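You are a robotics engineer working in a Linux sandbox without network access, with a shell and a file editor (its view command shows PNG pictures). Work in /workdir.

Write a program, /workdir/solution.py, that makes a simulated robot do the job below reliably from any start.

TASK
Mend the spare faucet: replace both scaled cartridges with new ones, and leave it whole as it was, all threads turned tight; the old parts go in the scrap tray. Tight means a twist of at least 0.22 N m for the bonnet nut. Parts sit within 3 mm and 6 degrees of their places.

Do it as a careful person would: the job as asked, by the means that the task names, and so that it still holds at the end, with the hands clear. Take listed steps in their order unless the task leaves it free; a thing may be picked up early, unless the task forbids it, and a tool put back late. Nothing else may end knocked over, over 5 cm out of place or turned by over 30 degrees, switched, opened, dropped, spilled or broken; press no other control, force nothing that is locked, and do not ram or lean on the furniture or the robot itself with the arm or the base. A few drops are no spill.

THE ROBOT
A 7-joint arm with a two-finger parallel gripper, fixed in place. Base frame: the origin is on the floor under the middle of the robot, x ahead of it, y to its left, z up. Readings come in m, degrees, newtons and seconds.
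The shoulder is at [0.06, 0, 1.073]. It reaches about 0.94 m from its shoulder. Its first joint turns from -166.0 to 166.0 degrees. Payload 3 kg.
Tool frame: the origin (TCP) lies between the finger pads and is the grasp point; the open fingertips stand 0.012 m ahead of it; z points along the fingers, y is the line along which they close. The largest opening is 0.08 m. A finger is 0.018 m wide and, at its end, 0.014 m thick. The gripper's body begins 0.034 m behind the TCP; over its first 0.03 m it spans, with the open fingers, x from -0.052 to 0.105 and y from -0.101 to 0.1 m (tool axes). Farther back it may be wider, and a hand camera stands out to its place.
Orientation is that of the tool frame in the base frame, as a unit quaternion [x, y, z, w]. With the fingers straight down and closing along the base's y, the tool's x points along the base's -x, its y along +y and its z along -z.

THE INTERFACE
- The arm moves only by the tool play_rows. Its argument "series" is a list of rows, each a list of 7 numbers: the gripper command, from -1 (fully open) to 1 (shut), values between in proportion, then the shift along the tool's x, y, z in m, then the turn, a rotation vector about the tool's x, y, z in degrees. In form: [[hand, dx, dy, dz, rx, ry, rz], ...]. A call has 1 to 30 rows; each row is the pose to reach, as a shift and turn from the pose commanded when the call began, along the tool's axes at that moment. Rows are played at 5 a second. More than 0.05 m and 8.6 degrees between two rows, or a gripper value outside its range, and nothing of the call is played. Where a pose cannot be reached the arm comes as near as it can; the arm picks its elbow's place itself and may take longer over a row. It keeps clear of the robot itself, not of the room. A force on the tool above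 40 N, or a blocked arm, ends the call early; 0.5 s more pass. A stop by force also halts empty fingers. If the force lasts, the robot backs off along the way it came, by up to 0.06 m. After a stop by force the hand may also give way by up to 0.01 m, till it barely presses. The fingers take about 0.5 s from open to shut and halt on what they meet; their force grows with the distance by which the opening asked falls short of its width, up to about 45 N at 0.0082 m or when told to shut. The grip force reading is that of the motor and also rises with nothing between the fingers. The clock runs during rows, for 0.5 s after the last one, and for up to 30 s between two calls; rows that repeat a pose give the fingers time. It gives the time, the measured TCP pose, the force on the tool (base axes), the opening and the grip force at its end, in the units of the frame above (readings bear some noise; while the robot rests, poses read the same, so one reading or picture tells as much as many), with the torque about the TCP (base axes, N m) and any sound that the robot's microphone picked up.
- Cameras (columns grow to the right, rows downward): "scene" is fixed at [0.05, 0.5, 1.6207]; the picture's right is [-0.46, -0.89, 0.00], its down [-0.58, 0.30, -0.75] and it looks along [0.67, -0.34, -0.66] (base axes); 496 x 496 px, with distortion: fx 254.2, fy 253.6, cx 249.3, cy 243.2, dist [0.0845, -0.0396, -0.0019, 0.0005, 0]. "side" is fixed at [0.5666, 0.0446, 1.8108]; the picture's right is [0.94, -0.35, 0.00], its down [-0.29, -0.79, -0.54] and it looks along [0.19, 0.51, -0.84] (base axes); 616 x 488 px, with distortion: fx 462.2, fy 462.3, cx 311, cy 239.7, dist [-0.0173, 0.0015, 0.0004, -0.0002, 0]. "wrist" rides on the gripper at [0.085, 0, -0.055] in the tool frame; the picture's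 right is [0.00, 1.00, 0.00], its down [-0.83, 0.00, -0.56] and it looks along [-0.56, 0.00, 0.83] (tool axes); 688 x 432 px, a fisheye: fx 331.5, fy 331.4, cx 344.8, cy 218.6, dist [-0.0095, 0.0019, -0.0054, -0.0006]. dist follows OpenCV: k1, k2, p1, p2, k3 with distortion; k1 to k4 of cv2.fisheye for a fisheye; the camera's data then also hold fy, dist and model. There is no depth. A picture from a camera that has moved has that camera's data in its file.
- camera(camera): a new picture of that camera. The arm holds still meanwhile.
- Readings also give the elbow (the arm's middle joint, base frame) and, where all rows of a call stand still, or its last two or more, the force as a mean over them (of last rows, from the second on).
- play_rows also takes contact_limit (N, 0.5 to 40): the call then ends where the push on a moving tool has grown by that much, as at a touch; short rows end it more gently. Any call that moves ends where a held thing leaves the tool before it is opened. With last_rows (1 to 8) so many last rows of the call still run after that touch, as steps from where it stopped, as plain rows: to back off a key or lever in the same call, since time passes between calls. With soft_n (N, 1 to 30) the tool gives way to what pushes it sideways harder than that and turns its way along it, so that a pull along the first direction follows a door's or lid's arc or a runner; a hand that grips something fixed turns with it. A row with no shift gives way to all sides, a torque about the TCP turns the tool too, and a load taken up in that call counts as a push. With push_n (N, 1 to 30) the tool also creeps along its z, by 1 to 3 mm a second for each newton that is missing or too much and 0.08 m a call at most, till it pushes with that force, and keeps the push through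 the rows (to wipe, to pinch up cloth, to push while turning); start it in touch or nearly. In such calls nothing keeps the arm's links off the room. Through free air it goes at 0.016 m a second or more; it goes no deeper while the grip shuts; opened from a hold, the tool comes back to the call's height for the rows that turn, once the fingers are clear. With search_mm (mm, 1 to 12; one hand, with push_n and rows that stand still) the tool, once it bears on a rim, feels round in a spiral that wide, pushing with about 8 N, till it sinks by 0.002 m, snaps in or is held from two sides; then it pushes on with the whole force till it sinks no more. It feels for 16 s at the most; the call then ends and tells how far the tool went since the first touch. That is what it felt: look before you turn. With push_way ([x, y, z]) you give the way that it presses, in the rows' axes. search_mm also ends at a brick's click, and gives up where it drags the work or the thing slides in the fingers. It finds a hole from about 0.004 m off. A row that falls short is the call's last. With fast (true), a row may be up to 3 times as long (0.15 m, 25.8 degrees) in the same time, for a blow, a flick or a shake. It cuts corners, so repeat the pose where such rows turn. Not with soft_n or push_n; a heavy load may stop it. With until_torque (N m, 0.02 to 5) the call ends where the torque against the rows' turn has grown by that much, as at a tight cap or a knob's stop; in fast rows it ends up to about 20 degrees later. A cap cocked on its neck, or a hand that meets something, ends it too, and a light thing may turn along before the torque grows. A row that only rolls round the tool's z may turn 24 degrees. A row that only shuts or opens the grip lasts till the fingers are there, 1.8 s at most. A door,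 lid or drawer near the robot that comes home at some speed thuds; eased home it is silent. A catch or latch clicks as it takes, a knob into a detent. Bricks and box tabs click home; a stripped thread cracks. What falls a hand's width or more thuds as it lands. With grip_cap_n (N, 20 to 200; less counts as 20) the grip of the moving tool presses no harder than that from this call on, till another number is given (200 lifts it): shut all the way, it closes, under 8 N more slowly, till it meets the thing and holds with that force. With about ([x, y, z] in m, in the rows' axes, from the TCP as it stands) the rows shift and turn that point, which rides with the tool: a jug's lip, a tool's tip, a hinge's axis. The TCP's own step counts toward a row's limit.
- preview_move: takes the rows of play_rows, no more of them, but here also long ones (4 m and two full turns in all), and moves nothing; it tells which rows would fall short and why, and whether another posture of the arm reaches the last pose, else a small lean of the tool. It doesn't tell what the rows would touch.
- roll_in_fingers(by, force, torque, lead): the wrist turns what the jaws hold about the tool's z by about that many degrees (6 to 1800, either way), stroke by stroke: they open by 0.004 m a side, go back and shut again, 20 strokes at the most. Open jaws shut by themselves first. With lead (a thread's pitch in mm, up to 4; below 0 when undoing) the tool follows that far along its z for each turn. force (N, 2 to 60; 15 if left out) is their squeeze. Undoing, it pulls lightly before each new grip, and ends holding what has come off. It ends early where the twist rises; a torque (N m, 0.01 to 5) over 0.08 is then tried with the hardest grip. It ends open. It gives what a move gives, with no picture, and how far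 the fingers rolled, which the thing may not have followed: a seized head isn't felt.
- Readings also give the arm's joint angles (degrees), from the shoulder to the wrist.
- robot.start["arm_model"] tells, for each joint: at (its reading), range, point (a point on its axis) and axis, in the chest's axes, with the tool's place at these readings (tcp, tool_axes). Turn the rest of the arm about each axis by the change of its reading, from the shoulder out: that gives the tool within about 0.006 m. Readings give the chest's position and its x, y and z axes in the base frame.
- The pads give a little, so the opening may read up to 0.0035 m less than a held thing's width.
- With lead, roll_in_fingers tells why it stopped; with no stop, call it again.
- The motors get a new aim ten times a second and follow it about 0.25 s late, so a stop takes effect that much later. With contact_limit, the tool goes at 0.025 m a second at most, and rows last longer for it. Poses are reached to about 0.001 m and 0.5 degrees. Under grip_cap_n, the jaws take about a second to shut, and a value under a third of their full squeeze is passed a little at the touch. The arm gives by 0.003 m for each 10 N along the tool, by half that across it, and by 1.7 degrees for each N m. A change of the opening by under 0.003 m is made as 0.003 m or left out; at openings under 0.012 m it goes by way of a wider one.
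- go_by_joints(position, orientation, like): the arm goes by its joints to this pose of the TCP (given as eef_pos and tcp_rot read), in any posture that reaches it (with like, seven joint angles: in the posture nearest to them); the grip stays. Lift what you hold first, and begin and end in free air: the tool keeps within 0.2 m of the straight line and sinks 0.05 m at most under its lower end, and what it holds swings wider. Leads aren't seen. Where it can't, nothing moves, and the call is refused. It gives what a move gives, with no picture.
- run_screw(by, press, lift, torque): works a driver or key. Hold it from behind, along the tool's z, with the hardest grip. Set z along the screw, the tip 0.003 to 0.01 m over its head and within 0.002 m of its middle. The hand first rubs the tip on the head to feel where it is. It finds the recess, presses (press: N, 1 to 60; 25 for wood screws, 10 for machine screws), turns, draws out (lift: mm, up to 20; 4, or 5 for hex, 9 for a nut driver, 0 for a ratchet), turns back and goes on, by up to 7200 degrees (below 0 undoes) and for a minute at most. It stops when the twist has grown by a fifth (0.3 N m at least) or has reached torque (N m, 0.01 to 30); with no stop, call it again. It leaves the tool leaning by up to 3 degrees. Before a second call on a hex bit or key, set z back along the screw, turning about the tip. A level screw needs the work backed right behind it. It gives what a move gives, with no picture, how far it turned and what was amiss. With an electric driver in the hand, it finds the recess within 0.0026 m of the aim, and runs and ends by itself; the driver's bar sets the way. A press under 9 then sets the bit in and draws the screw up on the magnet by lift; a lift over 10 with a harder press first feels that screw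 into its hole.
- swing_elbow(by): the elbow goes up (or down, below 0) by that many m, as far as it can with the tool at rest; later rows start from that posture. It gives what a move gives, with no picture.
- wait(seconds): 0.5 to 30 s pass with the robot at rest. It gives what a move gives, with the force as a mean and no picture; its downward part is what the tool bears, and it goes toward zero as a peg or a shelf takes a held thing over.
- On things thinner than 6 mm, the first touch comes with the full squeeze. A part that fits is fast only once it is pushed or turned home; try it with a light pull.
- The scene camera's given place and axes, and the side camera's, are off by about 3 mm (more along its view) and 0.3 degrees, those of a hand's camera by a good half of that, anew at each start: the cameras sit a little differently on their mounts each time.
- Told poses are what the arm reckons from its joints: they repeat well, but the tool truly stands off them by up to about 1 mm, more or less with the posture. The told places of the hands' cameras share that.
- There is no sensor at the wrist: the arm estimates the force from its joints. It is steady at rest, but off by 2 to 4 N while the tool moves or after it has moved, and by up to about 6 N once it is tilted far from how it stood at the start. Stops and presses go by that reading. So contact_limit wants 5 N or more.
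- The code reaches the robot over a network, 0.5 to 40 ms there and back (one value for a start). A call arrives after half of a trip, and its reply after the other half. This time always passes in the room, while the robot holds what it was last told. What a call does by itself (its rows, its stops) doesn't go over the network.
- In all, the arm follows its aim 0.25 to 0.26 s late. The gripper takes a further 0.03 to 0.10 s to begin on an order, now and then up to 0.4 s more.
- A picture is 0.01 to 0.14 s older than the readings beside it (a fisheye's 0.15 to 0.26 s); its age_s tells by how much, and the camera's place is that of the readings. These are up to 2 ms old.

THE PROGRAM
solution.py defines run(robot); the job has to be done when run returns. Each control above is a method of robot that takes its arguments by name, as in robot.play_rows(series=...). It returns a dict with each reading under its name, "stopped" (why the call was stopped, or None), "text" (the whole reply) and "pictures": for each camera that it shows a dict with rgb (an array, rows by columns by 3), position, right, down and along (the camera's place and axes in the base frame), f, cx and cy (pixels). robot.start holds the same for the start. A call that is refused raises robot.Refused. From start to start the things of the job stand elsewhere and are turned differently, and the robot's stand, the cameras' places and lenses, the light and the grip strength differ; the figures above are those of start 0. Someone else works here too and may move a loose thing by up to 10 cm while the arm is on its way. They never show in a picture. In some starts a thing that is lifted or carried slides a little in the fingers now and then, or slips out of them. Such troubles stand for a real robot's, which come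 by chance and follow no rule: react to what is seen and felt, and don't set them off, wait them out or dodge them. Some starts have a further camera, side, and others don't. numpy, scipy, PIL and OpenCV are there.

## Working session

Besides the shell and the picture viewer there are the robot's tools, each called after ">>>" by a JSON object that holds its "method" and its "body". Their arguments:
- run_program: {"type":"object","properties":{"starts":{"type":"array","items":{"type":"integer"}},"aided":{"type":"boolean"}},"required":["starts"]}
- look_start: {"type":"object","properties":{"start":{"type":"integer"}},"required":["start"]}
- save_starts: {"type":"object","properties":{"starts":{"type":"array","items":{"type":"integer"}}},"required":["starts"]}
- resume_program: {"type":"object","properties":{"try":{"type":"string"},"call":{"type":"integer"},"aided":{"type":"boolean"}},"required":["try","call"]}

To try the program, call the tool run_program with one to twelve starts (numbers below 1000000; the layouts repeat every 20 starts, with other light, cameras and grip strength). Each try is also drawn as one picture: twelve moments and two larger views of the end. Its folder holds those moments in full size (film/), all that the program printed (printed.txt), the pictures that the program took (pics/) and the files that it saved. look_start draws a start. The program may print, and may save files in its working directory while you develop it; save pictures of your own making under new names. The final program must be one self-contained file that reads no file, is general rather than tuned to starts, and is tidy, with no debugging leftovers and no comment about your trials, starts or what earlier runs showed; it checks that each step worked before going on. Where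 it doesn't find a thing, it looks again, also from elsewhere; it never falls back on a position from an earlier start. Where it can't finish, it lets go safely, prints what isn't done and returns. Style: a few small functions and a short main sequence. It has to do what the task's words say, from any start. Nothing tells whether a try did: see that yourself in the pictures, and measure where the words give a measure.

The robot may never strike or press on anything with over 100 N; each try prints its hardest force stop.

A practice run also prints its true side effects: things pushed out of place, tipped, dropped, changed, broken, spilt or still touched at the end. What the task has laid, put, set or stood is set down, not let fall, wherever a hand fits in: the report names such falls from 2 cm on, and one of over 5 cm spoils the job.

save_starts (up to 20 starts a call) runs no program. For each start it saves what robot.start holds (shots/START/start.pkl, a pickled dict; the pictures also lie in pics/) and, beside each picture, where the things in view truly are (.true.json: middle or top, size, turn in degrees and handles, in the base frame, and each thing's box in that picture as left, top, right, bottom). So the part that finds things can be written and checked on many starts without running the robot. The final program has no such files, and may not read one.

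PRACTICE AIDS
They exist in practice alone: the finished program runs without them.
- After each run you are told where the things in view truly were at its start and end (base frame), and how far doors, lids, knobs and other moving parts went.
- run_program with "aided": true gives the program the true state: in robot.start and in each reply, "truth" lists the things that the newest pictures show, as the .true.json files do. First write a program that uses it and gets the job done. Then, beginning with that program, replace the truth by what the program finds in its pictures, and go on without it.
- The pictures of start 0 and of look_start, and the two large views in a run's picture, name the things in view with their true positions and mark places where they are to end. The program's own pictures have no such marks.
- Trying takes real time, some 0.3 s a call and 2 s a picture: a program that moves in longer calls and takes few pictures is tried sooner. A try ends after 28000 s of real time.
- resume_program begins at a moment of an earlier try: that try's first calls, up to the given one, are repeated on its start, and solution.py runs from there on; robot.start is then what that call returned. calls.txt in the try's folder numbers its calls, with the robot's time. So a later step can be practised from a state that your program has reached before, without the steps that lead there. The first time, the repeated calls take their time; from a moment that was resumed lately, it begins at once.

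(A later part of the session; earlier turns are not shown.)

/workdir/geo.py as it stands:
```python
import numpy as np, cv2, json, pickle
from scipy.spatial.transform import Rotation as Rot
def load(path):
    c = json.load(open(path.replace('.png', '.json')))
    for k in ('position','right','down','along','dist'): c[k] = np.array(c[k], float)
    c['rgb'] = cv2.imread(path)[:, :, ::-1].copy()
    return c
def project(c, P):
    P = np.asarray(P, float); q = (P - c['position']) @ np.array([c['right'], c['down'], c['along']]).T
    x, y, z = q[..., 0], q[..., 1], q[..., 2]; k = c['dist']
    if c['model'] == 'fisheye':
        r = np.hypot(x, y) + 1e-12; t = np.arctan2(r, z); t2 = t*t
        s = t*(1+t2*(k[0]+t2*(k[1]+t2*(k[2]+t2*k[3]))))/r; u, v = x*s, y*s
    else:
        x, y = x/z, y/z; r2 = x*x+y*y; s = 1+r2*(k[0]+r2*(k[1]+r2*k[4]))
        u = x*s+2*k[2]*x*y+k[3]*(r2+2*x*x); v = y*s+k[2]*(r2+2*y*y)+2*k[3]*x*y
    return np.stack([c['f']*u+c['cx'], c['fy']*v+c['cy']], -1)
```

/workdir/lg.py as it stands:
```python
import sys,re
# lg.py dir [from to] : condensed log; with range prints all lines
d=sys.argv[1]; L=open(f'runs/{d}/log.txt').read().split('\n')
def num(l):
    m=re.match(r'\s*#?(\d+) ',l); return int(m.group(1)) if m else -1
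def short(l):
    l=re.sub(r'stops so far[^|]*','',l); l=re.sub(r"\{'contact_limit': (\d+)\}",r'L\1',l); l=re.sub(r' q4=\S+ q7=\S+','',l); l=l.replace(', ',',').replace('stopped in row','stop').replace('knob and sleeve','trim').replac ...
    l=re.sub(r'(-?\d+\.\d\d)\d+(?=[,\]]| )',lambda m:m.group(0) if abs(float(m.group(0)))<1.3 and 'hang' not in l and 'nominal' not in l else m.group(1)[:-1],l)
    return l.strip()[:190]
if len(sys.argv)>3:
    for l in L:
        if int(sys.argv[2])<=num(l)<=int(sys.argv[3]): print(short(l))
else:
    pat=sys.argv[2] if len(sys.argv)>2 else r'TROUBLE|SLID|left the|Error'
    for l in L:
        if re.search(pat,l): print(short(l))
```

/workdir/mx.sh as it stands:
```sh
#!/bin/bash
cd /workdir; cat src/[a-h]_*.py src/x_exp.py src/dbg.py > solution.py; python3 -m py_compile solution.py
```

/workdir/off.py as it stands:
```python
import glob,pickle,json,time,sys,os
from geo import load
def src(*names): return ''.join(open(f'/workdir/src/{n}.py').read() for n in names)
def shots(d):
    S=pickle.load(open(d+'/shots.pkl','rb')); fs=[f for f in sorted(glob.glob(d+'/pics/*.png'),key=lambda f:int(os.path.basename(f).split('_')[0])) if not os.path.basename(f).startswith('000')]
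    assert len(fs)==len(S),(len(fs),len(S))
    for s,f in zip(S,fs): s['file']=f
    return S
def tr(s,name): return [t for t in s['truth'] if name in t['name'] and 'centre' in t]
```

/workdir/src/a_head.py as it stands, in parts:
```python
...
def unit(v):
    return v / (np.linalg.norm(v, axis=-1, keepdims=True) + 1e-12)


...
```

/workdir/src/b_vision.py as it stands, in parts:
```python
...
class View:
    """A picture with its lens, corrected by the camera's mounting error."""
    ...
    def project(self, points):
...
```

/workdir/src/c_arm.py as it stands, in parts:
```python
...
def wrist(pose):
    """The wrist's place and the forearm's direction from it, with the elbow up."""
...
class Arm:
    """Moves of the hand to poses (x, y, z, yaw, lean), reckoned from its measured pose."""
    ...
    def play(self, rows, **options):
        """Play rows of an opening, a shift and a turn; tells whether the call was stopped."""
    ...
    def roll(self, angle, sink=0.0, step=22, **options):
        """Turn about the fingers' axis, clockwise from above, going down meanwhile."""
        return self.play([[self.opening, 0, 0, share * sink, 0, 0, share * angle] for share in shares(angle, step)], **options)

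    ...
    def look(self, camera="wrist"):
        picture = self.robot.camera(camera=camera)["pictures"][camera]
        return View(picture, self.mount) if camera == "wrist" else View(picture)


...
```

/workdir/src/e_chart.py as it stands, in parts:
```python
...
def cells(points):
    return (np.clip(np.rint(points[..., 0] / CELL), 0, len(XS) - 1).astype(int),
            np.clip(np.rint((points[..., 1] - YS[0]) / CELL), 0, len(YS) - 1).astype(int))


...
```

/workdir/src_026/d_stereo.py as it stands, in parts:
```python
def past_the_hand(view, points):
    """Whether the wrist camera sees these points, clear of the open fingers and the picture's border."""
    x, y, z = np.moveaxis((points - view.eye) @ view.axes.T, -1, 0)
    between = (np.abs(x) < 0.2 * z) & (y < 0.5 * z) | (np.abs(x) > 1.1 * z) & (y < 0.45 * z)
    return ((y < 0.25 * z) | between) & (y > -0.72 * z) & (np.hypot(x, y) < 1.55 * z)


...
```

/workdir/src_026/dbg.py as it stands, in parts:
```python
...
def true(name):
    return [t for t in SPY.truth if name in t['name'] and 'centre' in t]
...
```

```bash
cd /workdir && python3 lg.py 031_start112 283 310 | cut -c1-160; for r in 031_start100 031_start102 031_start112; do python3 lg.py $r 'lift scaled.* n=' | cut -c1-130; done
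```

```text
283 [547.5] unscrew n=2  p=[0.472,0.4338,0.9532] yaw=151.6 lean=0.0 F=[-0.7,1.3,-0.4] Mz=-0.11 w=0.0346 gf=41.4
285 [549.1] lift bonnet nut n=2 L35 p=[0.4722,0.4342,0.9734] yaw=151.8 lean=0.0 F=[-0.2,0.6,-0.1] Mz=-0.07 w=0.0346 gf=40.7
286 [550.6] lift bonnet nut n=5  p=[0.4725,0.4333,1.024] yaw=151.4 lean=-0.3 F=[-0.5,0.5,0.1] Mz=-0.06 w=0.0346 gf=40.2
#287 [551] nominal [0.0,0.0,25.7] ERR [0.4,0.3,0.8] t0
#287 [551] spot bonnet nut [0.5775,0.4675,0.8862,136.3,0.0193] room [3.0] spare 0.0182
288 [556.4] set bonnet nut n=13  p=[0.5776,0.4673,0.9189] yaw=136.6 lean=0.3 F=[0.4,0.8,0.2] Mz=0.02 w=0.0346 gf=40.8
#289 [556] nominal [0.0,0.0,25.7] ERR [0.7,0.2,0.7] t0
290 [557.6] set bonnet nut n=2 L12 p=[0.5777,0.4675,0.9069] yaw=136.1 lean=-0.2 F=[-0.1,0.0,0.5] Mz=0.03 w=0.0346 gf=40.8
291 [559.8] set bonnet nut n=5 L5 p=[0.5771,0.4684,0.886] yaw=136.6 lean=0.3 F=[-1.0,0.3,0.8] Mz=-0.04 w=0.0346 gf=40.9 stop 4: TOUCH
#291 [560] gap [-0.3641,0.8658,0.0984]
292 [560.7] set bonnet nut n=1  p=[0.5764,0.4684,0.886] yaw=136.7 lean=0.3 F=[-3.1,-0.7,1.4] Mz=0.04 w=0.0483 gf=0.0
293 [561.9] set bonnet nut n=3  p=[0.5772,0.4676,0.9155] yaw=136.7 lean=0.1 F=[0.1,-0.6,-0.1] Mz=-0.1 w=0.0483 gf=0.1
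294 [562.8] grasp scaled n=1  p=[0.5772,0.4676,0.9155] yaw=136.7 lean=0.1 F=[0.1,-0.6,0.0] Mz=-0.11 w=0.0213 gf=0.0
#294 [563] grip scaled [46.5,0.0] 4
295 [569.1] grasp scaled n=22  p=[0.472,0.4352,1.0029] yaw=46.3 lean=-0.0 F=[0.1,0.7,0.7] Mz=-0.11 w=0.0213 gf=0.1
296 [570.5] grasp scaled n=4  p=[0.4715,0.4341,1.003] yaw=46.8 lean=-0.1 F=[0.3,-0.3,0.2] Mz=-0.09 w=0.0213 gf=0.1
#297 [570] see scaled [0.4712,0.4332,0.9062] moved [-0.6875,-1.0625,0.0] match 0.533 ERR [0.2,-0.8,0.4] t0
298 [571.6] grasp scaled n=2 L12 p=[0.4721,0.4323,0.9946] yaw=46.3 lean=-0.0 F=[-0.5,0.1,-0.5] Mz=0.0 w=0.0213 gf=0.2
299 [572.6] grasp scaled n=2 L12 p=[0.4713,0.4337,0.9944] yaw=46.3 lean=-0.0 F=[-0.8,0.4,-0.5] Mz=0.01 w=0.0213 gf=0.1
300 [575.0] grasp scaled n=5 L8 p=[0.4706,0.4331,0.9639] yaw=46.8 lean=-0.0 F=[-0.2,-0.3,0.8] Mz=0.05 w=0.0213 gf=0.1
301 [575.9] grasp scaled n=1  p=[0.4707,0.433,0.964] yaw=46.8 lean=0.0 F=[0.1,-0.4,0.9] Mz=0.01 w=0.008 gf=41.1
303 [577.5] lift scaled n=2 L35 p=[0.4687,0.4351,0.9811] yaw=46.9 lean=0.4 F=[-0.9,5.7,-16.6] Mz=-0.04 w=0.008 gf=41.0
304 [578.6] lift scaled n=3  p=[0.4719,0.4314,1.0034] yaw=46.4 lean=0.6 F=[0.5,0.3,-19.8] Mz=-0.12 w=0.008 gf=41.5
#305 [579] nominal [-0.5,-0.0,57.8] ERR [0.9,1.4,0.9] t6
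306 [580.5] tray n=6  p=[0.442,0.285,1.0063] yaw=46.7 lean=-0.4 F=[-0.5,1.0,-18.2] Mz=0.0 w=0.0084 gf=40.7
108 [223.2] lift scaled n=2 L35 p=[0.6284,0.5327,0.9849] yaw=43.2 lean=-0.1 F=[1.1,-0.3,0.6] Mz=0.09 w=0.0078 gf=35.1
109 [224.3] lift scaled n=3  p=[0.6274,0.5323,0.9974] yaw=43.2 lean=-0.1 F=[0.1,-0.1,-0.4] Mz=0.15 w=0.0078 gf=35.3
105 [211.2] lift scaled n=2 L35 p=[0.4946,0.5683,0.9858] yaw=53.0 lean=-0.5 F=[-0.8,-0.2,0.3] Mz=0.08 w=0.0078 gf=36.5
106 [212.3] lift scaled n=3  p=[0.4937,0.5693,0.9985] yaw=53.1 lean=-0.4 F=[-0.3,-1.9,-1.2] Mz=0.08 w=0.0078 gf=35.9
298 [567.1] lift scaled n=2 L35 p=[0.4801,0.4207,0.9873] yaw=45.2 lean=-0.3 F=[-0.3,-0.5,-1.6] Mz=-0.1 w=0.0078 gf=36.2
299 [568.0] lift scaled n=2  p=[0.4799,0.4198,0.998] yaw=45.3 lean=-0.4 F=[-0.6,-2.0,0.8] Mz=-0.02 w=0.0078 gf=35.8
103 [211.3] lift scaled n=2 L35 p=[0.4545,0.5816,0.9828] yaw=55.9 lean=0.1 F=[-0.4,0.1,-0.5] Mz=-0.06 w=0.008 gf=40.9
104 [212.4] lift scaled n=3  p=[0.4536,0.5819,1.0005] yaw=56.0 lean=0.5 F=[-0.4,0.8,-1.2] Mz=-0.13 w=0.008 gf=41.2
303 [577.5] lift scaled n=2 L35 p=[0.4687,0.4351,0.9811] yaw=46.9 lean=0.4 F=[-0.9,5.7,-16.6] Mz=-0.04 w=0.008 gf=41.0
304 [578.6] lift scaled n=3  p=[0.4719,0.4314,1.0034] yaw=46.4 lean=0.6 F=[0.5,0.3,-19.8] Mz=-0.12 w=0.008 gf=41.5
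```

```bash
cd /workdir && python3 lg.py 031_start101 31 48 | cut -c1-170; python3 lg.py 031_start100 126 147 | cut -c1-160
```

```text
31 [77.1] grasp hot trim n=13  p=[0.5799,0.4307,1.0098] yaw=39.8 lean=0.4 F=[-1.4,-2.3,-1.7] Mz=0.05 w=0.0607 gf=0.1
#32 [77] see hot trim [0.5797,0.4316,0.9057] moved [0.0625,0.75,0.0] match 0.6272 ERR [-0.3,-0.4,-0.3] t0
33 [78.4] grasp hot trim n=2 L12 p=[0.5797,0.4321,1.0022] yaw=39.3 lean=-0.2 F=[-0.5,-1.8,0.1] Mz=-0.11 w=0.0607 gf=0.1
34 [79.3] grasp hot trim n=2 L12 p=[0.5789,0.4313,1.0013] yaw=39.9 lean=0.0 F=[-0.1,-1.3,0.2] Mz=-0.12 w=0.0607 gf=0.1
35 [82.4] grasp hot trim n=6 L8 p=[0.58,0.4317,0.9535] yaw=39.9 lean=-0.2 F=[1.1,-1.3,0.0] Mz=-0.09 w=0.0607 gf=0.0
36 [83.9] grasp hot trim n=1  p=[0.5799,0.4317,0.9536] yaw=39.9 lean=-0.2 F=[1.1,-1.3,0.0] Mz=-0.08 w=0.0464 gf=36.6
38 [85.4] lift hot trim n=2 L35 p=[0.5798,0.4315,0.9737] yaw=39.9 lean=-0.2 F=[-1.9,-0.8,-3.2] Mz=-0.03 w=0.0462 gf=37.1 heard: pop
39 [87.2] lift hot trim n=6  p=[0.5805,0.4319,1.0363] yaw=39.8 lean=0.0 F=[-1.7,-2.5,-2.7] Mz=0.02 w=0.0462 gf=36.4
#40 [87] nominal [0.3,-0.0,47.9] ERR [-0.6,-0.6,1.4] t1
#40 [87] spot hot trim [0.6825,0.3025,0.9072,39.7,-0.1859] room [3.0] spare 0.0197
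41 [94.8] set hot trim n=15  p=[0.6815,0.3029,0.9398] yaw=39.8 lean=-0.2 F=[-0.1,-0.1,-2.0] Mz=0.07 w=0.0462 gf=36.8
#42 [95] nominal [0.3,-0.0,47.9] ERR [-0.8,-0.0,0.9] t0
43 [96.1] set hot trim n=2 L12 p=[0.6834,0.3028,0.9274] yaw=39.8 lean=-0.3 F=[0.3,-1.2,-0.5] Mz=0.0 w=0.0462 gf=36.5
44 [97.0] set hot trim n=2 L12 p=[0.6825,0.3032,0.9283] yaw=39.9 lean=-0.1 F=[0.1,-0.5,-0.1] Mz=0.0 w=0.0462 gf=37.0
45 [98.7] set hot trim n=5 L5 p=[0.6834,0.3022,0.9223] yaw=39.3 lean=-0.3 F=[-0.4,-1.7,-0.4] Mz=-0.15 w=0.0462 gf=36.2 stop 4: TOUCH
46 [99.7] set hot trim n=5 L5 p=[0.6824,0.3031,0.9216] yaw=39.7 lean=-0.3 F=[0.6,-0.6,-0.8] Mz=-0.16 w=0.0462 gf=36.9 stop 2: TOUCH
#46 [100] gap [-0.2665,0.4614,14.0]
#46 [100] TROUBLE the hot trim did not get down to the counter
48 [100.7] after n=1  p=[0.6822,0.3035,0.922] yaw=39.7 lean=-0.3 F=[-2.0,-1.3,1.9] Mz=-0.18 w=0.0798 gf=0.0
126 [257.1] grasp new n=5 L8 p=[0.6466,0.6297,0.9223] yaw=47.0 lean=-20.2 F=[-1.0,-0.7,0.0] Mz=0.1 w=0.0209 gf=0.2
127 [258.0] grasp new n=1  p=[0.6466,0.6297,0.9224] yaw=47.0 lean=-20.2 F=[-1.0,-0.7,-0.2] Mz=0.11 w=0.0078 gf=35.8
129 [259.6] lift new n=2 L35 p=[0.6466,0.63,0.9422] yaw=47.0 lean=-20.1 F=[1.4,-0.6,-0.1] Mz=-0.07 w=0.0078 gf=35.7
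130 [260.6] lift new n=2  p=[0.6464,0.6302,0.9544] yaw=47.0 lean=-20.0 F=[-1.6,0.5,-1.0] Mz=-0.06 w=0.0078 gf=34.9
#131 [261] nominal [19.1,-0.0,53.6] ERR [-1.2,-1.7,-0.3] t0
#131 [261] spot new [0.51,0.5275,0.9164,-13.0,-20.1] room [2.0] spare 0.0285
132 [270.3] set new n=20  p=[0.5096,0.5275,0.9498] yaw=-13.2 lean=-20.3 F=[-0.4,1.2,-0.4] Mz=0.06 w=0.0078 gf=34.9
#133 [270] nominal [19.1,-0.0,53.6] ERR [-0.8,-0.7,0.1] t0
134 [271.5] set new n=2 L12 p=[0.5094,0.528,0.9373] yaw=-13.2 lean=-19.9 F=[-0.8,0.9,-1.6] Mz=0.05 w=0.0078 gf=35.2
135 [273.7] set new n=5 L5 p=[0.5088,0.5276,0.9164] yaw=-12.6 lean=-20.3 F=[-0.8,-0.1,1.0] Mz=0.08 w=0.0078 gf=34.4 stop 4: TOUCH
#135 [274] gap [-0.6877,-0.0183,0.0013]
136 [274.6] set new n=1  p=[0.5088,0.5276,0.9164] yaw=-12.6 lean=-20.2 F=[-0.4,-0.1,0.2] Mz=0.09 w=0.0209 gf=0.1
137 [276.0] set new n=4  p=[0.5089,0.5275,0.9562] yaw=-12.6 lean=-20.2 F=[0.0,1.5,-0.2] Mz=0.0 w=0.0209 gf=0.1
138 [276.7] grasp new n=1  p=[0.509,0.5276,0.956] yaw=-12.6 lean=-20.3 F=[0.0,1.5,-0.2] Mz=0.0 w=0.0209 gf=0.0
#138 [277] grip new [195.3,55.0] 2
139 [282.8] grasp new n=22  p=[0.5898,0.547,0.9706] yaw=119.0 lean=27.6 F=[-0.5,2.9,-1.2] Mz=0.14 w=0.0209 gf=0.0
140 [286.9] grasp new n=18  p=[0.7023,0.6497,0.9624] yaw=-164.7 lean=55.0 F=[-3.8,-0.5,-0.3] Mz=0.04 w=0.0209 gf=0.1
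#141 [287] heights [0.706,0.773]
#141 [287] see new [0.7002,0.6496,0.8654] moved [-2.25,-0.4375,0.375] match 0.7733 ERR [-0.8,-1.4,-0.3] t0
142 [288.1] grasp new n=2 L12 p=[0.7007,0.6503,0.9543] yaw=-164.6 lean=55.3 F=[-1.7,0.4,0.1] Mz=-0.07 w=0.0209 gf=0.1
143 [289.1] grasp new n=2 L12 p=[0.6999,0.6495,0.9545] yaw=-164.8 lean=54.8 F=[-1.6,0.5,-1.0] Mz=-0.02 w=0.0209 gf=0.1
144 [291.3] grasp new n=5 L8 p=[0.7011,0.6536,0.9495] yaw=-164.6 lean=56.2 F=[-0.6,-0.4,-0.6] Mz=0.02 w=0.0209 gf=0.1 the forearm leant on something,up to 45 N 
#144 [291] TROUBLE the fingers did not get down to the new
146 [292.4] after n=1  p=[0.7009,0.6529,0.9486] yaw=-164.6 lean=56.0 F=[-2.0,-0.5,-2.2] Mz=-0.13 w=0.0797 gf=0.1 the forearm leant on something,up to 11 N | har
147 [298.2] after n=22  p=[0.6438,0.3952,1.0928] yaw=46.7 lean=2.4 F=[1.0,2.4,-1.1] Mz=0.03 w=0.0797 gf=0.1 the forearm leant on something,up to 6 N | hardest p
```

```bash
cd /workdir && python3 - <<'E'
from off import *
import numpy as np,cv2
S=shots('runs/031_start101'); a=[s for s in S if s['call']==42][0]['file']
S=shots('runs/031_start100'); b=[s for s in S if s['call']==141][0]['file']
print(a,b, sorted(os.listdir('runs/031_start100/film')))
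im=np.hstack([cv2.imread(a),cv2.imread(b)]); cv2.imwrite('v/a.png',im)
E
ls v | head -80 | tr '\n' ' '
```

```text
runs/031_start101/pics/051_wrist.png runs/031_start100/pics/167_wrist.png ['00_0s.png', '01_25s.png', '02_37s.png', '03_84s.png', '04_109s.png', '05_122s.png', '06_149s.png', '07_167s.png', '08_203s.png', '09_244s.png', '10_274s.png', '11_311s.png']
a.png b.png bench0.pkl bench1.pkl bench10.pkl bench11.pkl bench12.pkl bench13.pkl bench14.pkl bench15.pkl bench16.pkl bench17.pkl bench18.pkl bench19.pkl bench2.pkl bench3.pkl bench4.pkl bench5.pkl bench6.pkl bench7.pkl bench8.pkl bench9.pkl cal.pkl chart.pkl cloud.pkl mock0.txt mock1.txt mock10.txt mock11.txt mock12.txt mock13.txt mock14.txt mock15.txt mock16.txt mock17.txt mock18.txt mock19.txt mock2.txt mock3.txt mock4.txt mock5.txt mock6.txt mock7.txt mock8.txt mock9.txt pts0.npy pts1.npy pts10.npy pts11.npy pts12.npy pts13.npy pts14.npy pts15.npy pts16.npy pts17.npy pts18.npy pts19.npy pts2.npy pts3.npy pts4.npy pts5.npy pts6.npy pts7.npy pts8.npy pts9.npy scenes0.png scenes1.png side0.png wr0.png 
```

View /workdir/v/a.png

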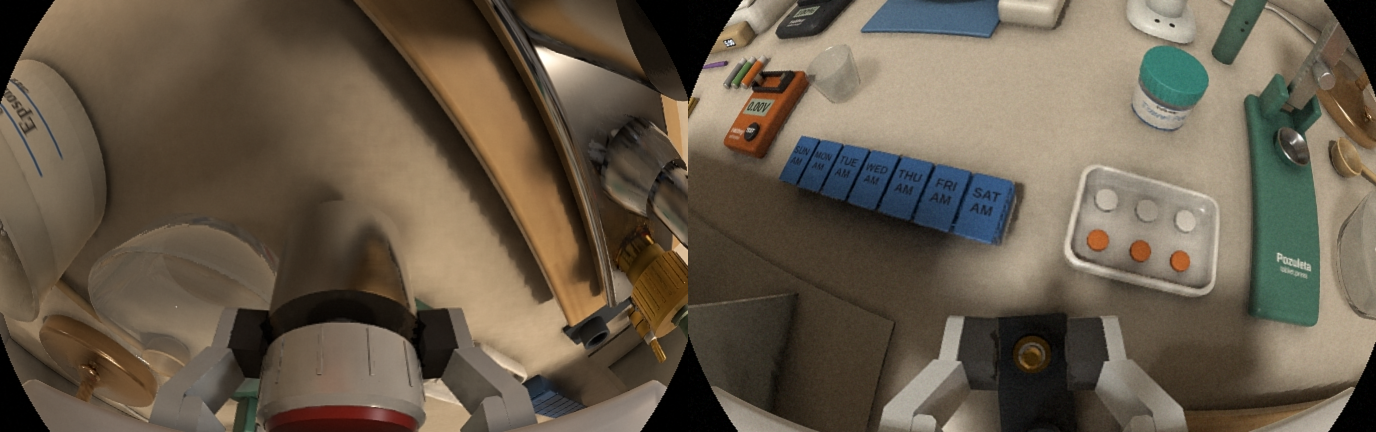

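View /workdir/runs/031_start100/film.png

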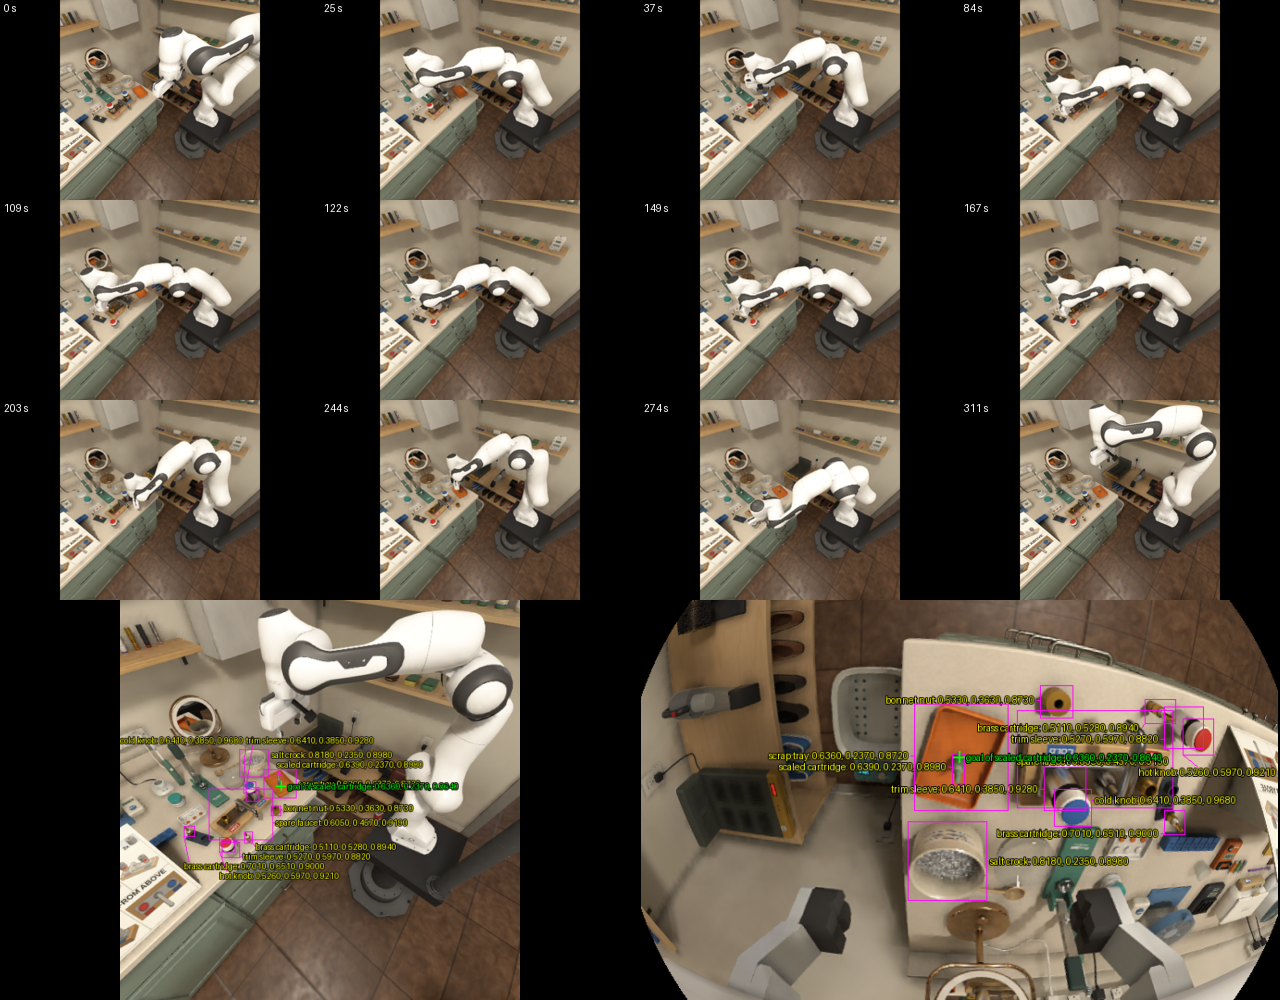

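```bash
cd /workdir && cat > t19.py <<'E'
from off import *
exec(src('a_head','b_vision','c_arm','d_stereo','e_chart','f_bench'))
best=[]
for d in sorted(glob.glob('runs/031*'))+sorted(glob.glob('runs/029*')):
    K=pickle.load(open(d+'/keep.pkl','rb')); P=K['panel']
    c=P['corner']+0.17*P['up']+0.2*P['across']
    for s in shots(d):
        v=View(load(s['file']),K['mount']); e=v.eye-c
        if past_the_hand(v,c[None])[0]: best.append((unit(e)@P['normal']/np.linalg.norm(e)**2,s['file'],P,K['mount']))
best.sort(key=lambda t:-t[0]); ims=[]
for sc,f,P,m in best[:2]:
    v=View(load(f),m); u,w=np.meshgrid(np.linspace(0,.46,900),np.linspace(.33,0,640))
    ims.append(cv2.remap(v.rgb[:,:,::-1],v.project(P['corner']+u[...,None]*P['across']+w[...,None]*P['up']).astype(np.float32),None,cv2.INTER_CUBIC)); print(sc,f)
cv2.imwrite('v/a.png',np.vstack(ims))
K=pickle.load(open('runs/031_start101/keep.pkl','rb')); h=K['clutter'].astype(float)-0.86
im=np.dstack([K['bare']*120,(h*2500).clip(0,255),(h>0.006)*100]).astype(np.uint8)
for t in shots('runs/031_start101')[13]['truth']+shots('runs/031_start101')[14]['truth']+shots('runs/031_start101')[15]['truth']:
    if 'glass' in t['name']: print(t); i,j=cells(np.array(t['centre'])); cv2.circle(im,(int(j),int(i)),23,(0,0,255),1)
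i,j=cells(np.array([.6825,.3025])); cv2.circle(im,(int(j),int(i)),10,(255,255,255),1)
i0,j0=cells(np.array([.35,0.0])); im=im[i0:i0+260,j0:j0+340]; cv2.imwrite('v/b.png',cv2.resize(im,None,fx=3,fy=3,interpolation=cv2.INTER_NEAREST))
E
python3 t19.py; ls runs | head -12; ls runs/001*/pics | head -30 | tr '\n' ' '
```

```text
2.9992519622775164 runs/029_start12/pics/018_wrist.png
2.97920929954293 runs/029_start12/pics/234_wrist.png
{'name': 'glass blending bowl', 'centre': [0.762, 0.272, 0.885], 'size': [0.116, 0.116, 0.051], 'yaw': -90.0, 'tilt': 0, 'foot_top_z': [0.86, 0.911]}
002_start0
003_start18
004_start18
005_start18
006_start18
007_start18
008_start18
009_start18
010_start18
011_start18
012_start18
013_start18[ WARN:0@7.254] global loadsave.cpp:1063 imwrite_ Unsupported depth image for selected encoder is fallbacked to CV_8U.
ls: cannot access 'runs/001*/pics': No such file or directory
```

View /workdir/v/a.png

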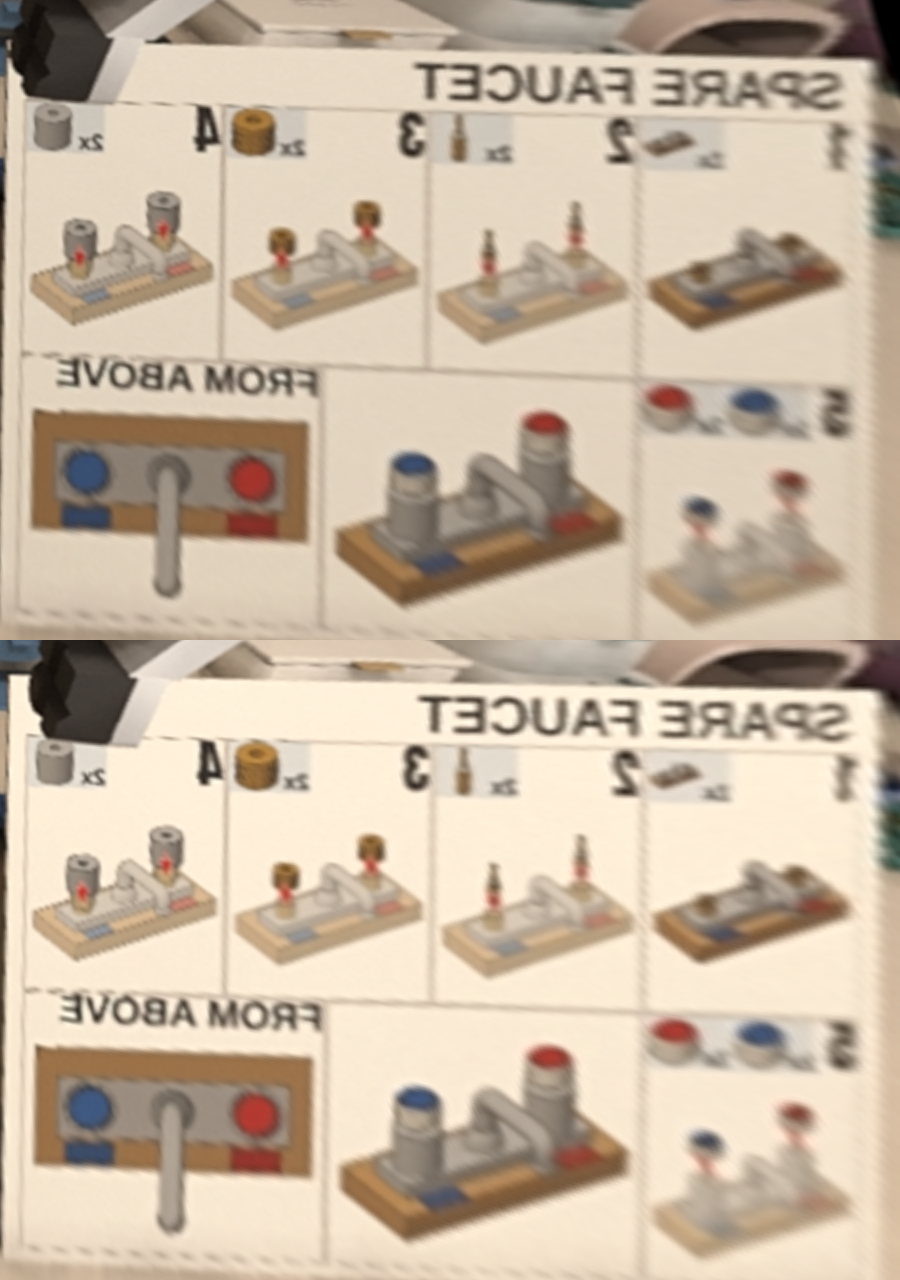

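View /workdir/v/b.png

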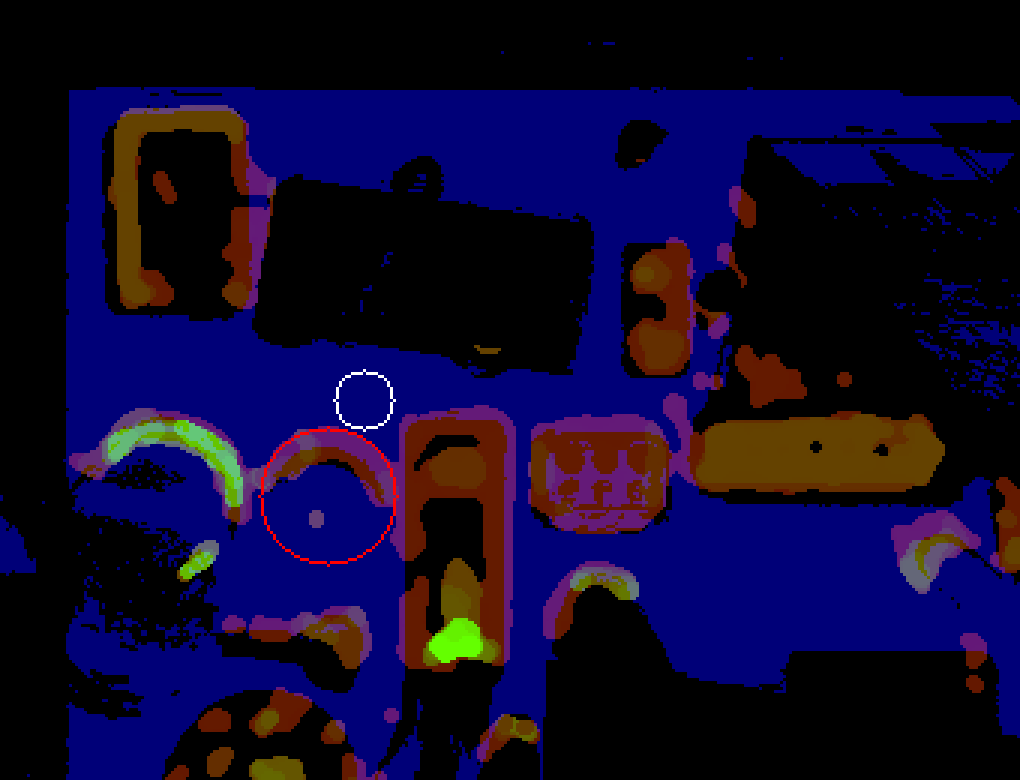

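```bash
cd /workdir && cat > src/x_exp.py <<'E'

def run(robot):
    arm = Arm(robot); arm.opening = 0
    def show(t):
        arm.look(); c = min(true('scaled'), key=lambda t: np.linalg.norm(np.array(t['centre']) - arm.at)); f = true('spare faucet')[0]
        print(t, arm.at.round(4), round(arm.yaw), arm.reply['wrist_force'], arm.reply['moment'], c['centre'], c['yaw'], c['tilt'], f['centre'], f['tilt'])
    show('start')
    for i in range(4):
        arm.roll(0, -0.001); show('up')
    for i in range(4):
        arm.roll(30 * (-1) ** i, 0, step=8); show('twist')
        arm.roll(0, -0.001); show('up')
    for i in range(3):
        arm.play([[0, 0, 0, 0, 0, 0, a] for a in (15, 30, 15, 0, -15, -30, -15, 0) * 2], push_n=9, push_way=[0, 0, -1]); show('pull_n')
E
./mx.sh
```

```text
(no output)
```

>>> {"method": "resume_program", "body": {"try": "031_start112", "call": 302, "aided": true}}

```text
start 112: the program ran to its end; ended at 602 s after 31 calls; force stops 0; side effects: fc worn cold is still touched; picture: runs/032_start112/film.png
truly, at the start (base frame, m): spare faucet middle [0.433, 0.504, 0.919], turned -84.0 degrees; brass cartridge middle [0.498, 0.692, 0.9], turned -96.0 degrees; trim sleeve middle [0.454, 0.582, 0.928], turned -84.0 degrees; brass cartridge middle [0.57, 0.381, 0.894], turned -172.0 degrees; trim sleeve middle [0.471, 0.433, 0.928], turned -84.0 degrees; hot knob middle [0.454, 0.582, 0.968], turned -84.0 degrees; cold knob middle [0.471, 0.433, 0.968], turned -84.0 degrees; scrap tray top [0.436, 0.29, 0.864], turned -98.0 degrees; scrap tray middle [0.436, 0.29, 0.872], turned -98.0 degrees; salt crock middle [0.668, 0.285, 0.898], turned -90.0 degrees
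truly, at the end (base frame, m): spare faucet middle [0.433, 0.505, 0.919], turned -84.0 degrees; brass cartridge middle [0.455, 0.583, 0.94], turned -97.0 degrees; trim sleeve middle [0.456, 0.583, 0.928], turned -83.0 degrees; brass cartridge middle [0.57, 0.381, 0.894], turned -172.0 degrees; trim sleeve middle [0.366, 0.4, 0.882], turned -83.0 degrees; hot knob middle [0.455, 0.583, 0.968], turned -82.0 degrees; bonnet nut middle [0.576, 0.468, 0.873], turned -56.0 degrees; cold knob middle [0.366, 0.4, 0.921], turned -81.0 degrees; scaled cartridge middle [0.443, 0.289, 0.898], turned -85.0 degrees; scaled cartridge middle [0.471, 0.435, 1.081], turned -83.0 degrees; scrap tray top [0.436, 0.29, 0.864], turned -98.0 degrees; scrap tray middle [0.436, 0.29, 0.872], turned -98.0 degrees; glass blending bowl middle [0.662, 0.422, 0.885], turned -90.0 degrees; salt crock middle [0.668, 0.285, 0.898], turned -90.0 degrees; vitamin tablet middle [0.626, 0.624, 0.867], turned -90.0 degrees; tablet press middle [0.702, 0.531, 0.886], turned -90.0 degrees
truly, parts that move: tablet press lever turns from 0 (shut) to 95 (open) degrees: 95 at the start, 95 to 95 on the way, 95 at the end; saturday morning lid turns from 0 (shut) to 110 (open) degrees: -0 at the start, -0 to -0 on the way, -0 at the end; friday morning lid turns from 0 (shut) to 110 (open) degrees: -0 at the start, -0 to -0 on the way, -0 at the end; top right bench drawer slides from 0 (shut) to 359 (open) mm: 0 at the start, 0 to 0 on the way, 0 at the end
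start [0.4708 0.4329 0.964 ] 47 [0.0, -0.4, 0.9] [0.04, 0.15, 0.0] [0.471, 0.434, 0.94] -84.0 1 [0.433, 0.505, 0.919] 0
up [0.4708 0.4329 0.964 ] 47 [-0.1, -0.3, 0.6] [0.03, 0.16, 0.0] [0.471, 0.434, 0.94] -84.0 1 [0.433, 0.505, 0.919] 0
up [0.4708 0.4329 0.964 ] 47 [0.0, -0.2, -2.4] [0.05, 0.16, 0.01] [0.471, 0.434, 0.94] -84.0 1 [0.433, 0.505, 0.919] 0
up [0.4708 0.4329 0.964 ] 47 [-0.2, -0.1, -5.4] [0.05, 0.16, 0.0] [0.471, 0.434, 0.94] -84.0 1 [0.433, 0.505, 0.919] 0
up [0.4708 0.4329 0.964 ] 47 [-0.2, -0.2, -8.4] [0.04, 0.17, 0.0] [0.471, 0.434, 0.94] -84.0 1 [0.433, 0.505, 0.919] 0
twist [0.4711 0.4338 0.967 ] 17 [0.3, -1.1, -5.2] [0.07, 0.17, -0.04] [0.471, 0.434, 0.943] -113.0 0 [0.433, 0.505, 0.919] 0
up [0.4711 0.4338 0.967 ] 17 [0.5, -0.9, -4.8] [0.04, 0.18, -0.1] [0.471, 0.434, 0.943] -113.0 0 [0.433, 0.505, 0.919] 0
twist [0.4708 0.4337 0.9684] 47 [0.7, -0.2, -2.5] [-0.13, -0.05, 0.01] [0.471, 0.434, 0.945] -84.0 1 [0.433, 0.505, 0.919] 0
up [0.4708 0.4337 0.9684] 47 [0.2, 0.2, -5.6] [-0.11, -0.06, 0.03] [0.471, 0.434, 0.945] -84.0 1 [0.433, 0.505, 0.919] 0
twist [0.471  0.4335 0.9696] 17 [-0.1, 0.0, -2.0] [-0.05, 0.14, -0.06] [0.471, 0.434, 0.946] -113.0 0 [0.433, 0.505, 0.919] 0
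up [0.471  0.4335 0.9696] 17 [0.2, 0.0, -4.6] [-0.03, 0.13, -0.06] [0.471, 0.434, 0.946] -113.0 0 [0.433, 0.505, 0.919] 0
twist [0.4711 0.4336 0.9707] 47 [-0.9, -0.3, -2.9] [0.04, 0.13, -0.13] [0.471, 0.434, 0.947] -83.0 0 [0.433, 0.505, 0.919] 0
up [0.4711 0.4336 0.9707] 47 [-0.7, 0.3, -5.4] [0.05, 0.14, -0.08] [0.471, 0.434, 0.947] -83.0 0 [0.433, 0.505, 0.919] 0
pull_n [0.4705 0.4337 0.9851] 47 [-0.1, 0.8, 0.1] [-0.1, -0.02, 0.05] [0.471, 0.434, 0.961] -83.0 1 [0.433, 0.505, 0.919] 0
pull_n [0.4704 0.4333 1.0435] 47 [-0.7, 0.4, 0.0] [0.03, -0.02, -0.09] [0.47, 0.434, 1.02] -83.0 0 [0.433, 0.505, 0.919] 0
pull_n [0.4711 0.4336 1.1053] 47 [-0.1, -0.6, -1.0] [0.11, 0.38, -0.14] [0.471, 0.435, 1.081] -83.0 0 [0.433, 0.505, 0.919] 0
cpu 0
```

```bash
cd /workdir && cat > src/x_exp.py <<'E'

def run(robot):
    arm = Arm(robot); arm.opening = 0.021
    print(arm.pose, arm.reply['elbow'], arm.reply['joint angles'], wrist(arm.pose))
    arm.look('scene')
    try: arm.look('side')
    except Exception as e: print(e)
E
./mx.sh; python3 - <<'E'
import pickle
s=pickle.load(open('/workdir/shots/0/start.pkl','rb')); print(s['arm_model'])
E
```

```text
{'at': [18.88, -12.37, 1.79, 111.96, 0.38, 80.45, 20.56], 'range': [[-164.0, 164.0], [-99.0, 99.0], [-164.0, 164.0], [6.0, 174.0], [-164.0, 164.0], [-33.0, 179.0], [-209.0, 119.0]], 'point': [[0.06, 0.0, 0.0], [0.06, 0.0, 0.0], [-0.0041, -0.0219, 0.3087], [0.0713, 0.0066, 0.3263], [0.4385, 0.1449, 0.3437], [0.4385, 0.1449, 0.3437], [0.5208, 0.1757, 0.2366]], 'axis': [[0.0, 0.0, 1.0], [-0.3235, 0.9462, 0.0], [-0.2028, -0.0693, 0.9768], [-0.3522, 0.9359, -0.0067], [0.9232, 0.3462, -0.1666], [-0.3511, 0.9363, -0.0002], [-0.0006, -0.0004, -1.0]], 'slides': [False, False, False, False, False, False, False], 'tcp': [0.5208, 0.1757, 0.1366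], 'tool_axes': [[-1.0, 0.0, 0.0006], [0.0, 1.0, -0.0004], [-0.0006, -0.0004, -1.0]]}
```

>>> {"method": "resume_program", "body": {"try": "031_start100", "call": 144}}

```text
start 100: the program ran to its end; ended at 291 s after 2 calls; force stops 0; side effects: fc cartridge hot is still touched; picture: runs/033_start100/film.png
truly, at the start (base frame, m): spare faucet middle [0.606, 0.457, 0.919], turned -86.0 degrees; brass cartridge middle [0.648, 0.632, 0.9], turned -70.0 degrees; trim sleeve middle [0.63, 0.534, 0.928], turned -86.0 degrees; brass cartridge middle [0.701, 0.651, 0.9], turned -70.0 degrees; trim sleeve middle [0.641, 0.385, 0.928], turned -86.0 degrees; hot knob middle [0.63, 0.534, 0.968], turned -86.0 degrees; cold knob middle [0.641, 0.385, 0.968], turned -86.0 degrees; scrap tray top [0.636, 0.237, 0.864], turned -103.0 degrees
truly, at the end (base frame, m): spare faucet middle [0.605, 0.457, 0.919], turned -85.0 degrees; brass cartridge middle [0.512, 0.529, 0.894], turned -131.0 degrees; trim sleeve middle [0.527, 0.597, 0.882], turned -101.0 degrees; brass cartridge middle [0.701, 0.651, 0.9], turned -70.0 degrees; trim sleeve middle [0.641, 0.385, 0.928], turned -85.0 degrees; bonnet nut middle [0.533, 0.363, 0.873], turned -74.0 degrees; hot knob middle [0.526, 0.597, 0.921], turned -101.0 degrees; cold knob middle [0.641, 0.385, 0.968], turned -85.0 degrees; scaled cartridge middle [0.639, 0.237, 0.898], turned -83.0 degrees; scrap tray top [0.636, 0.237, 0.864], turned -103.0 degrees; cartridge holder middle [0.674, 0.641, 0.871], turned -70.0 degrees; saturday morning lid middle [0.773, 0.701, 0.884], turned to -0.0 degrees (shut 0.0, open 110.0); vitamin tablet middle [0.776, 0.63, 0.867], turned -90.0 degrees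; friday morning lid middle [0.773, 0.727, 0.884], turned to -0.0 degrees (shut 0.0, open 110.0); vitamin tablet middle [0.776, 0.602, 0.867], turned -90.0 degrees; tablet dish middle [0.79, 0.6, 0.868], turned -90.0 degrees
truly, parts that move: tablet press lever turns from 0 (shut) to 95 (open) degrees: 95 at the start, 95 to 95 on the way, 95 at the end; top right bench drawer slides from 0 (shut) to 359 (open) mm: 0 at the start, 0 to 0 on the way, 0 at the end; saturday morning lid turns from 0 (shut) to 110 (open) degrees: -0 at the start, -0 to -0 on the way, -0 at the end; friday morning lid turns from 0 (shut) to 110 (open) degrees: -0 at the start, -0 to -0 on the way, -0 at the end; mirror dimmer turns from 0 (shut) to 120 (open) degrees: 0 at the start, 0 to 0 on the way, 0 at the end
[  0.7009       0.6537       0.9496     195.40375562  56.25068036] [0.2711, 0.2471, 1.1099] [53.1, 69.4, -14.5, 44.0, -42.7, 25.6, -108.7] (array([0.54191416, 0.52348263, 1.0410327 ]), array([-0.64330193, -0.6884822 ,  0.33489532]))
cpu 0
```

```bash
cd /workdir && ls runs/033_start100/pics | tail -3; python3 - <<'E'
import cv2,glob,numpy as np
fs=sorted(glob.glob('/workdir/runs/033_start100/pics/*.png'))[-2:]
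a,b=[cv2.imread(f) for f in fs]
a=cv2.resize(a[180:400,60:320],None,fx=3,fy=3,interpolation=cv2.INTER_CUBIC); b=cv2.resize(b[140:470,60:420],None,fx=2,fy=2,interpolation=cv2.INTER_CUBIC)
cv2.imwrite('/workdir/v/a.png',np.hstack([a,b]))
E
```

```text
173_scene.png
174_side.json
174_side.png
```

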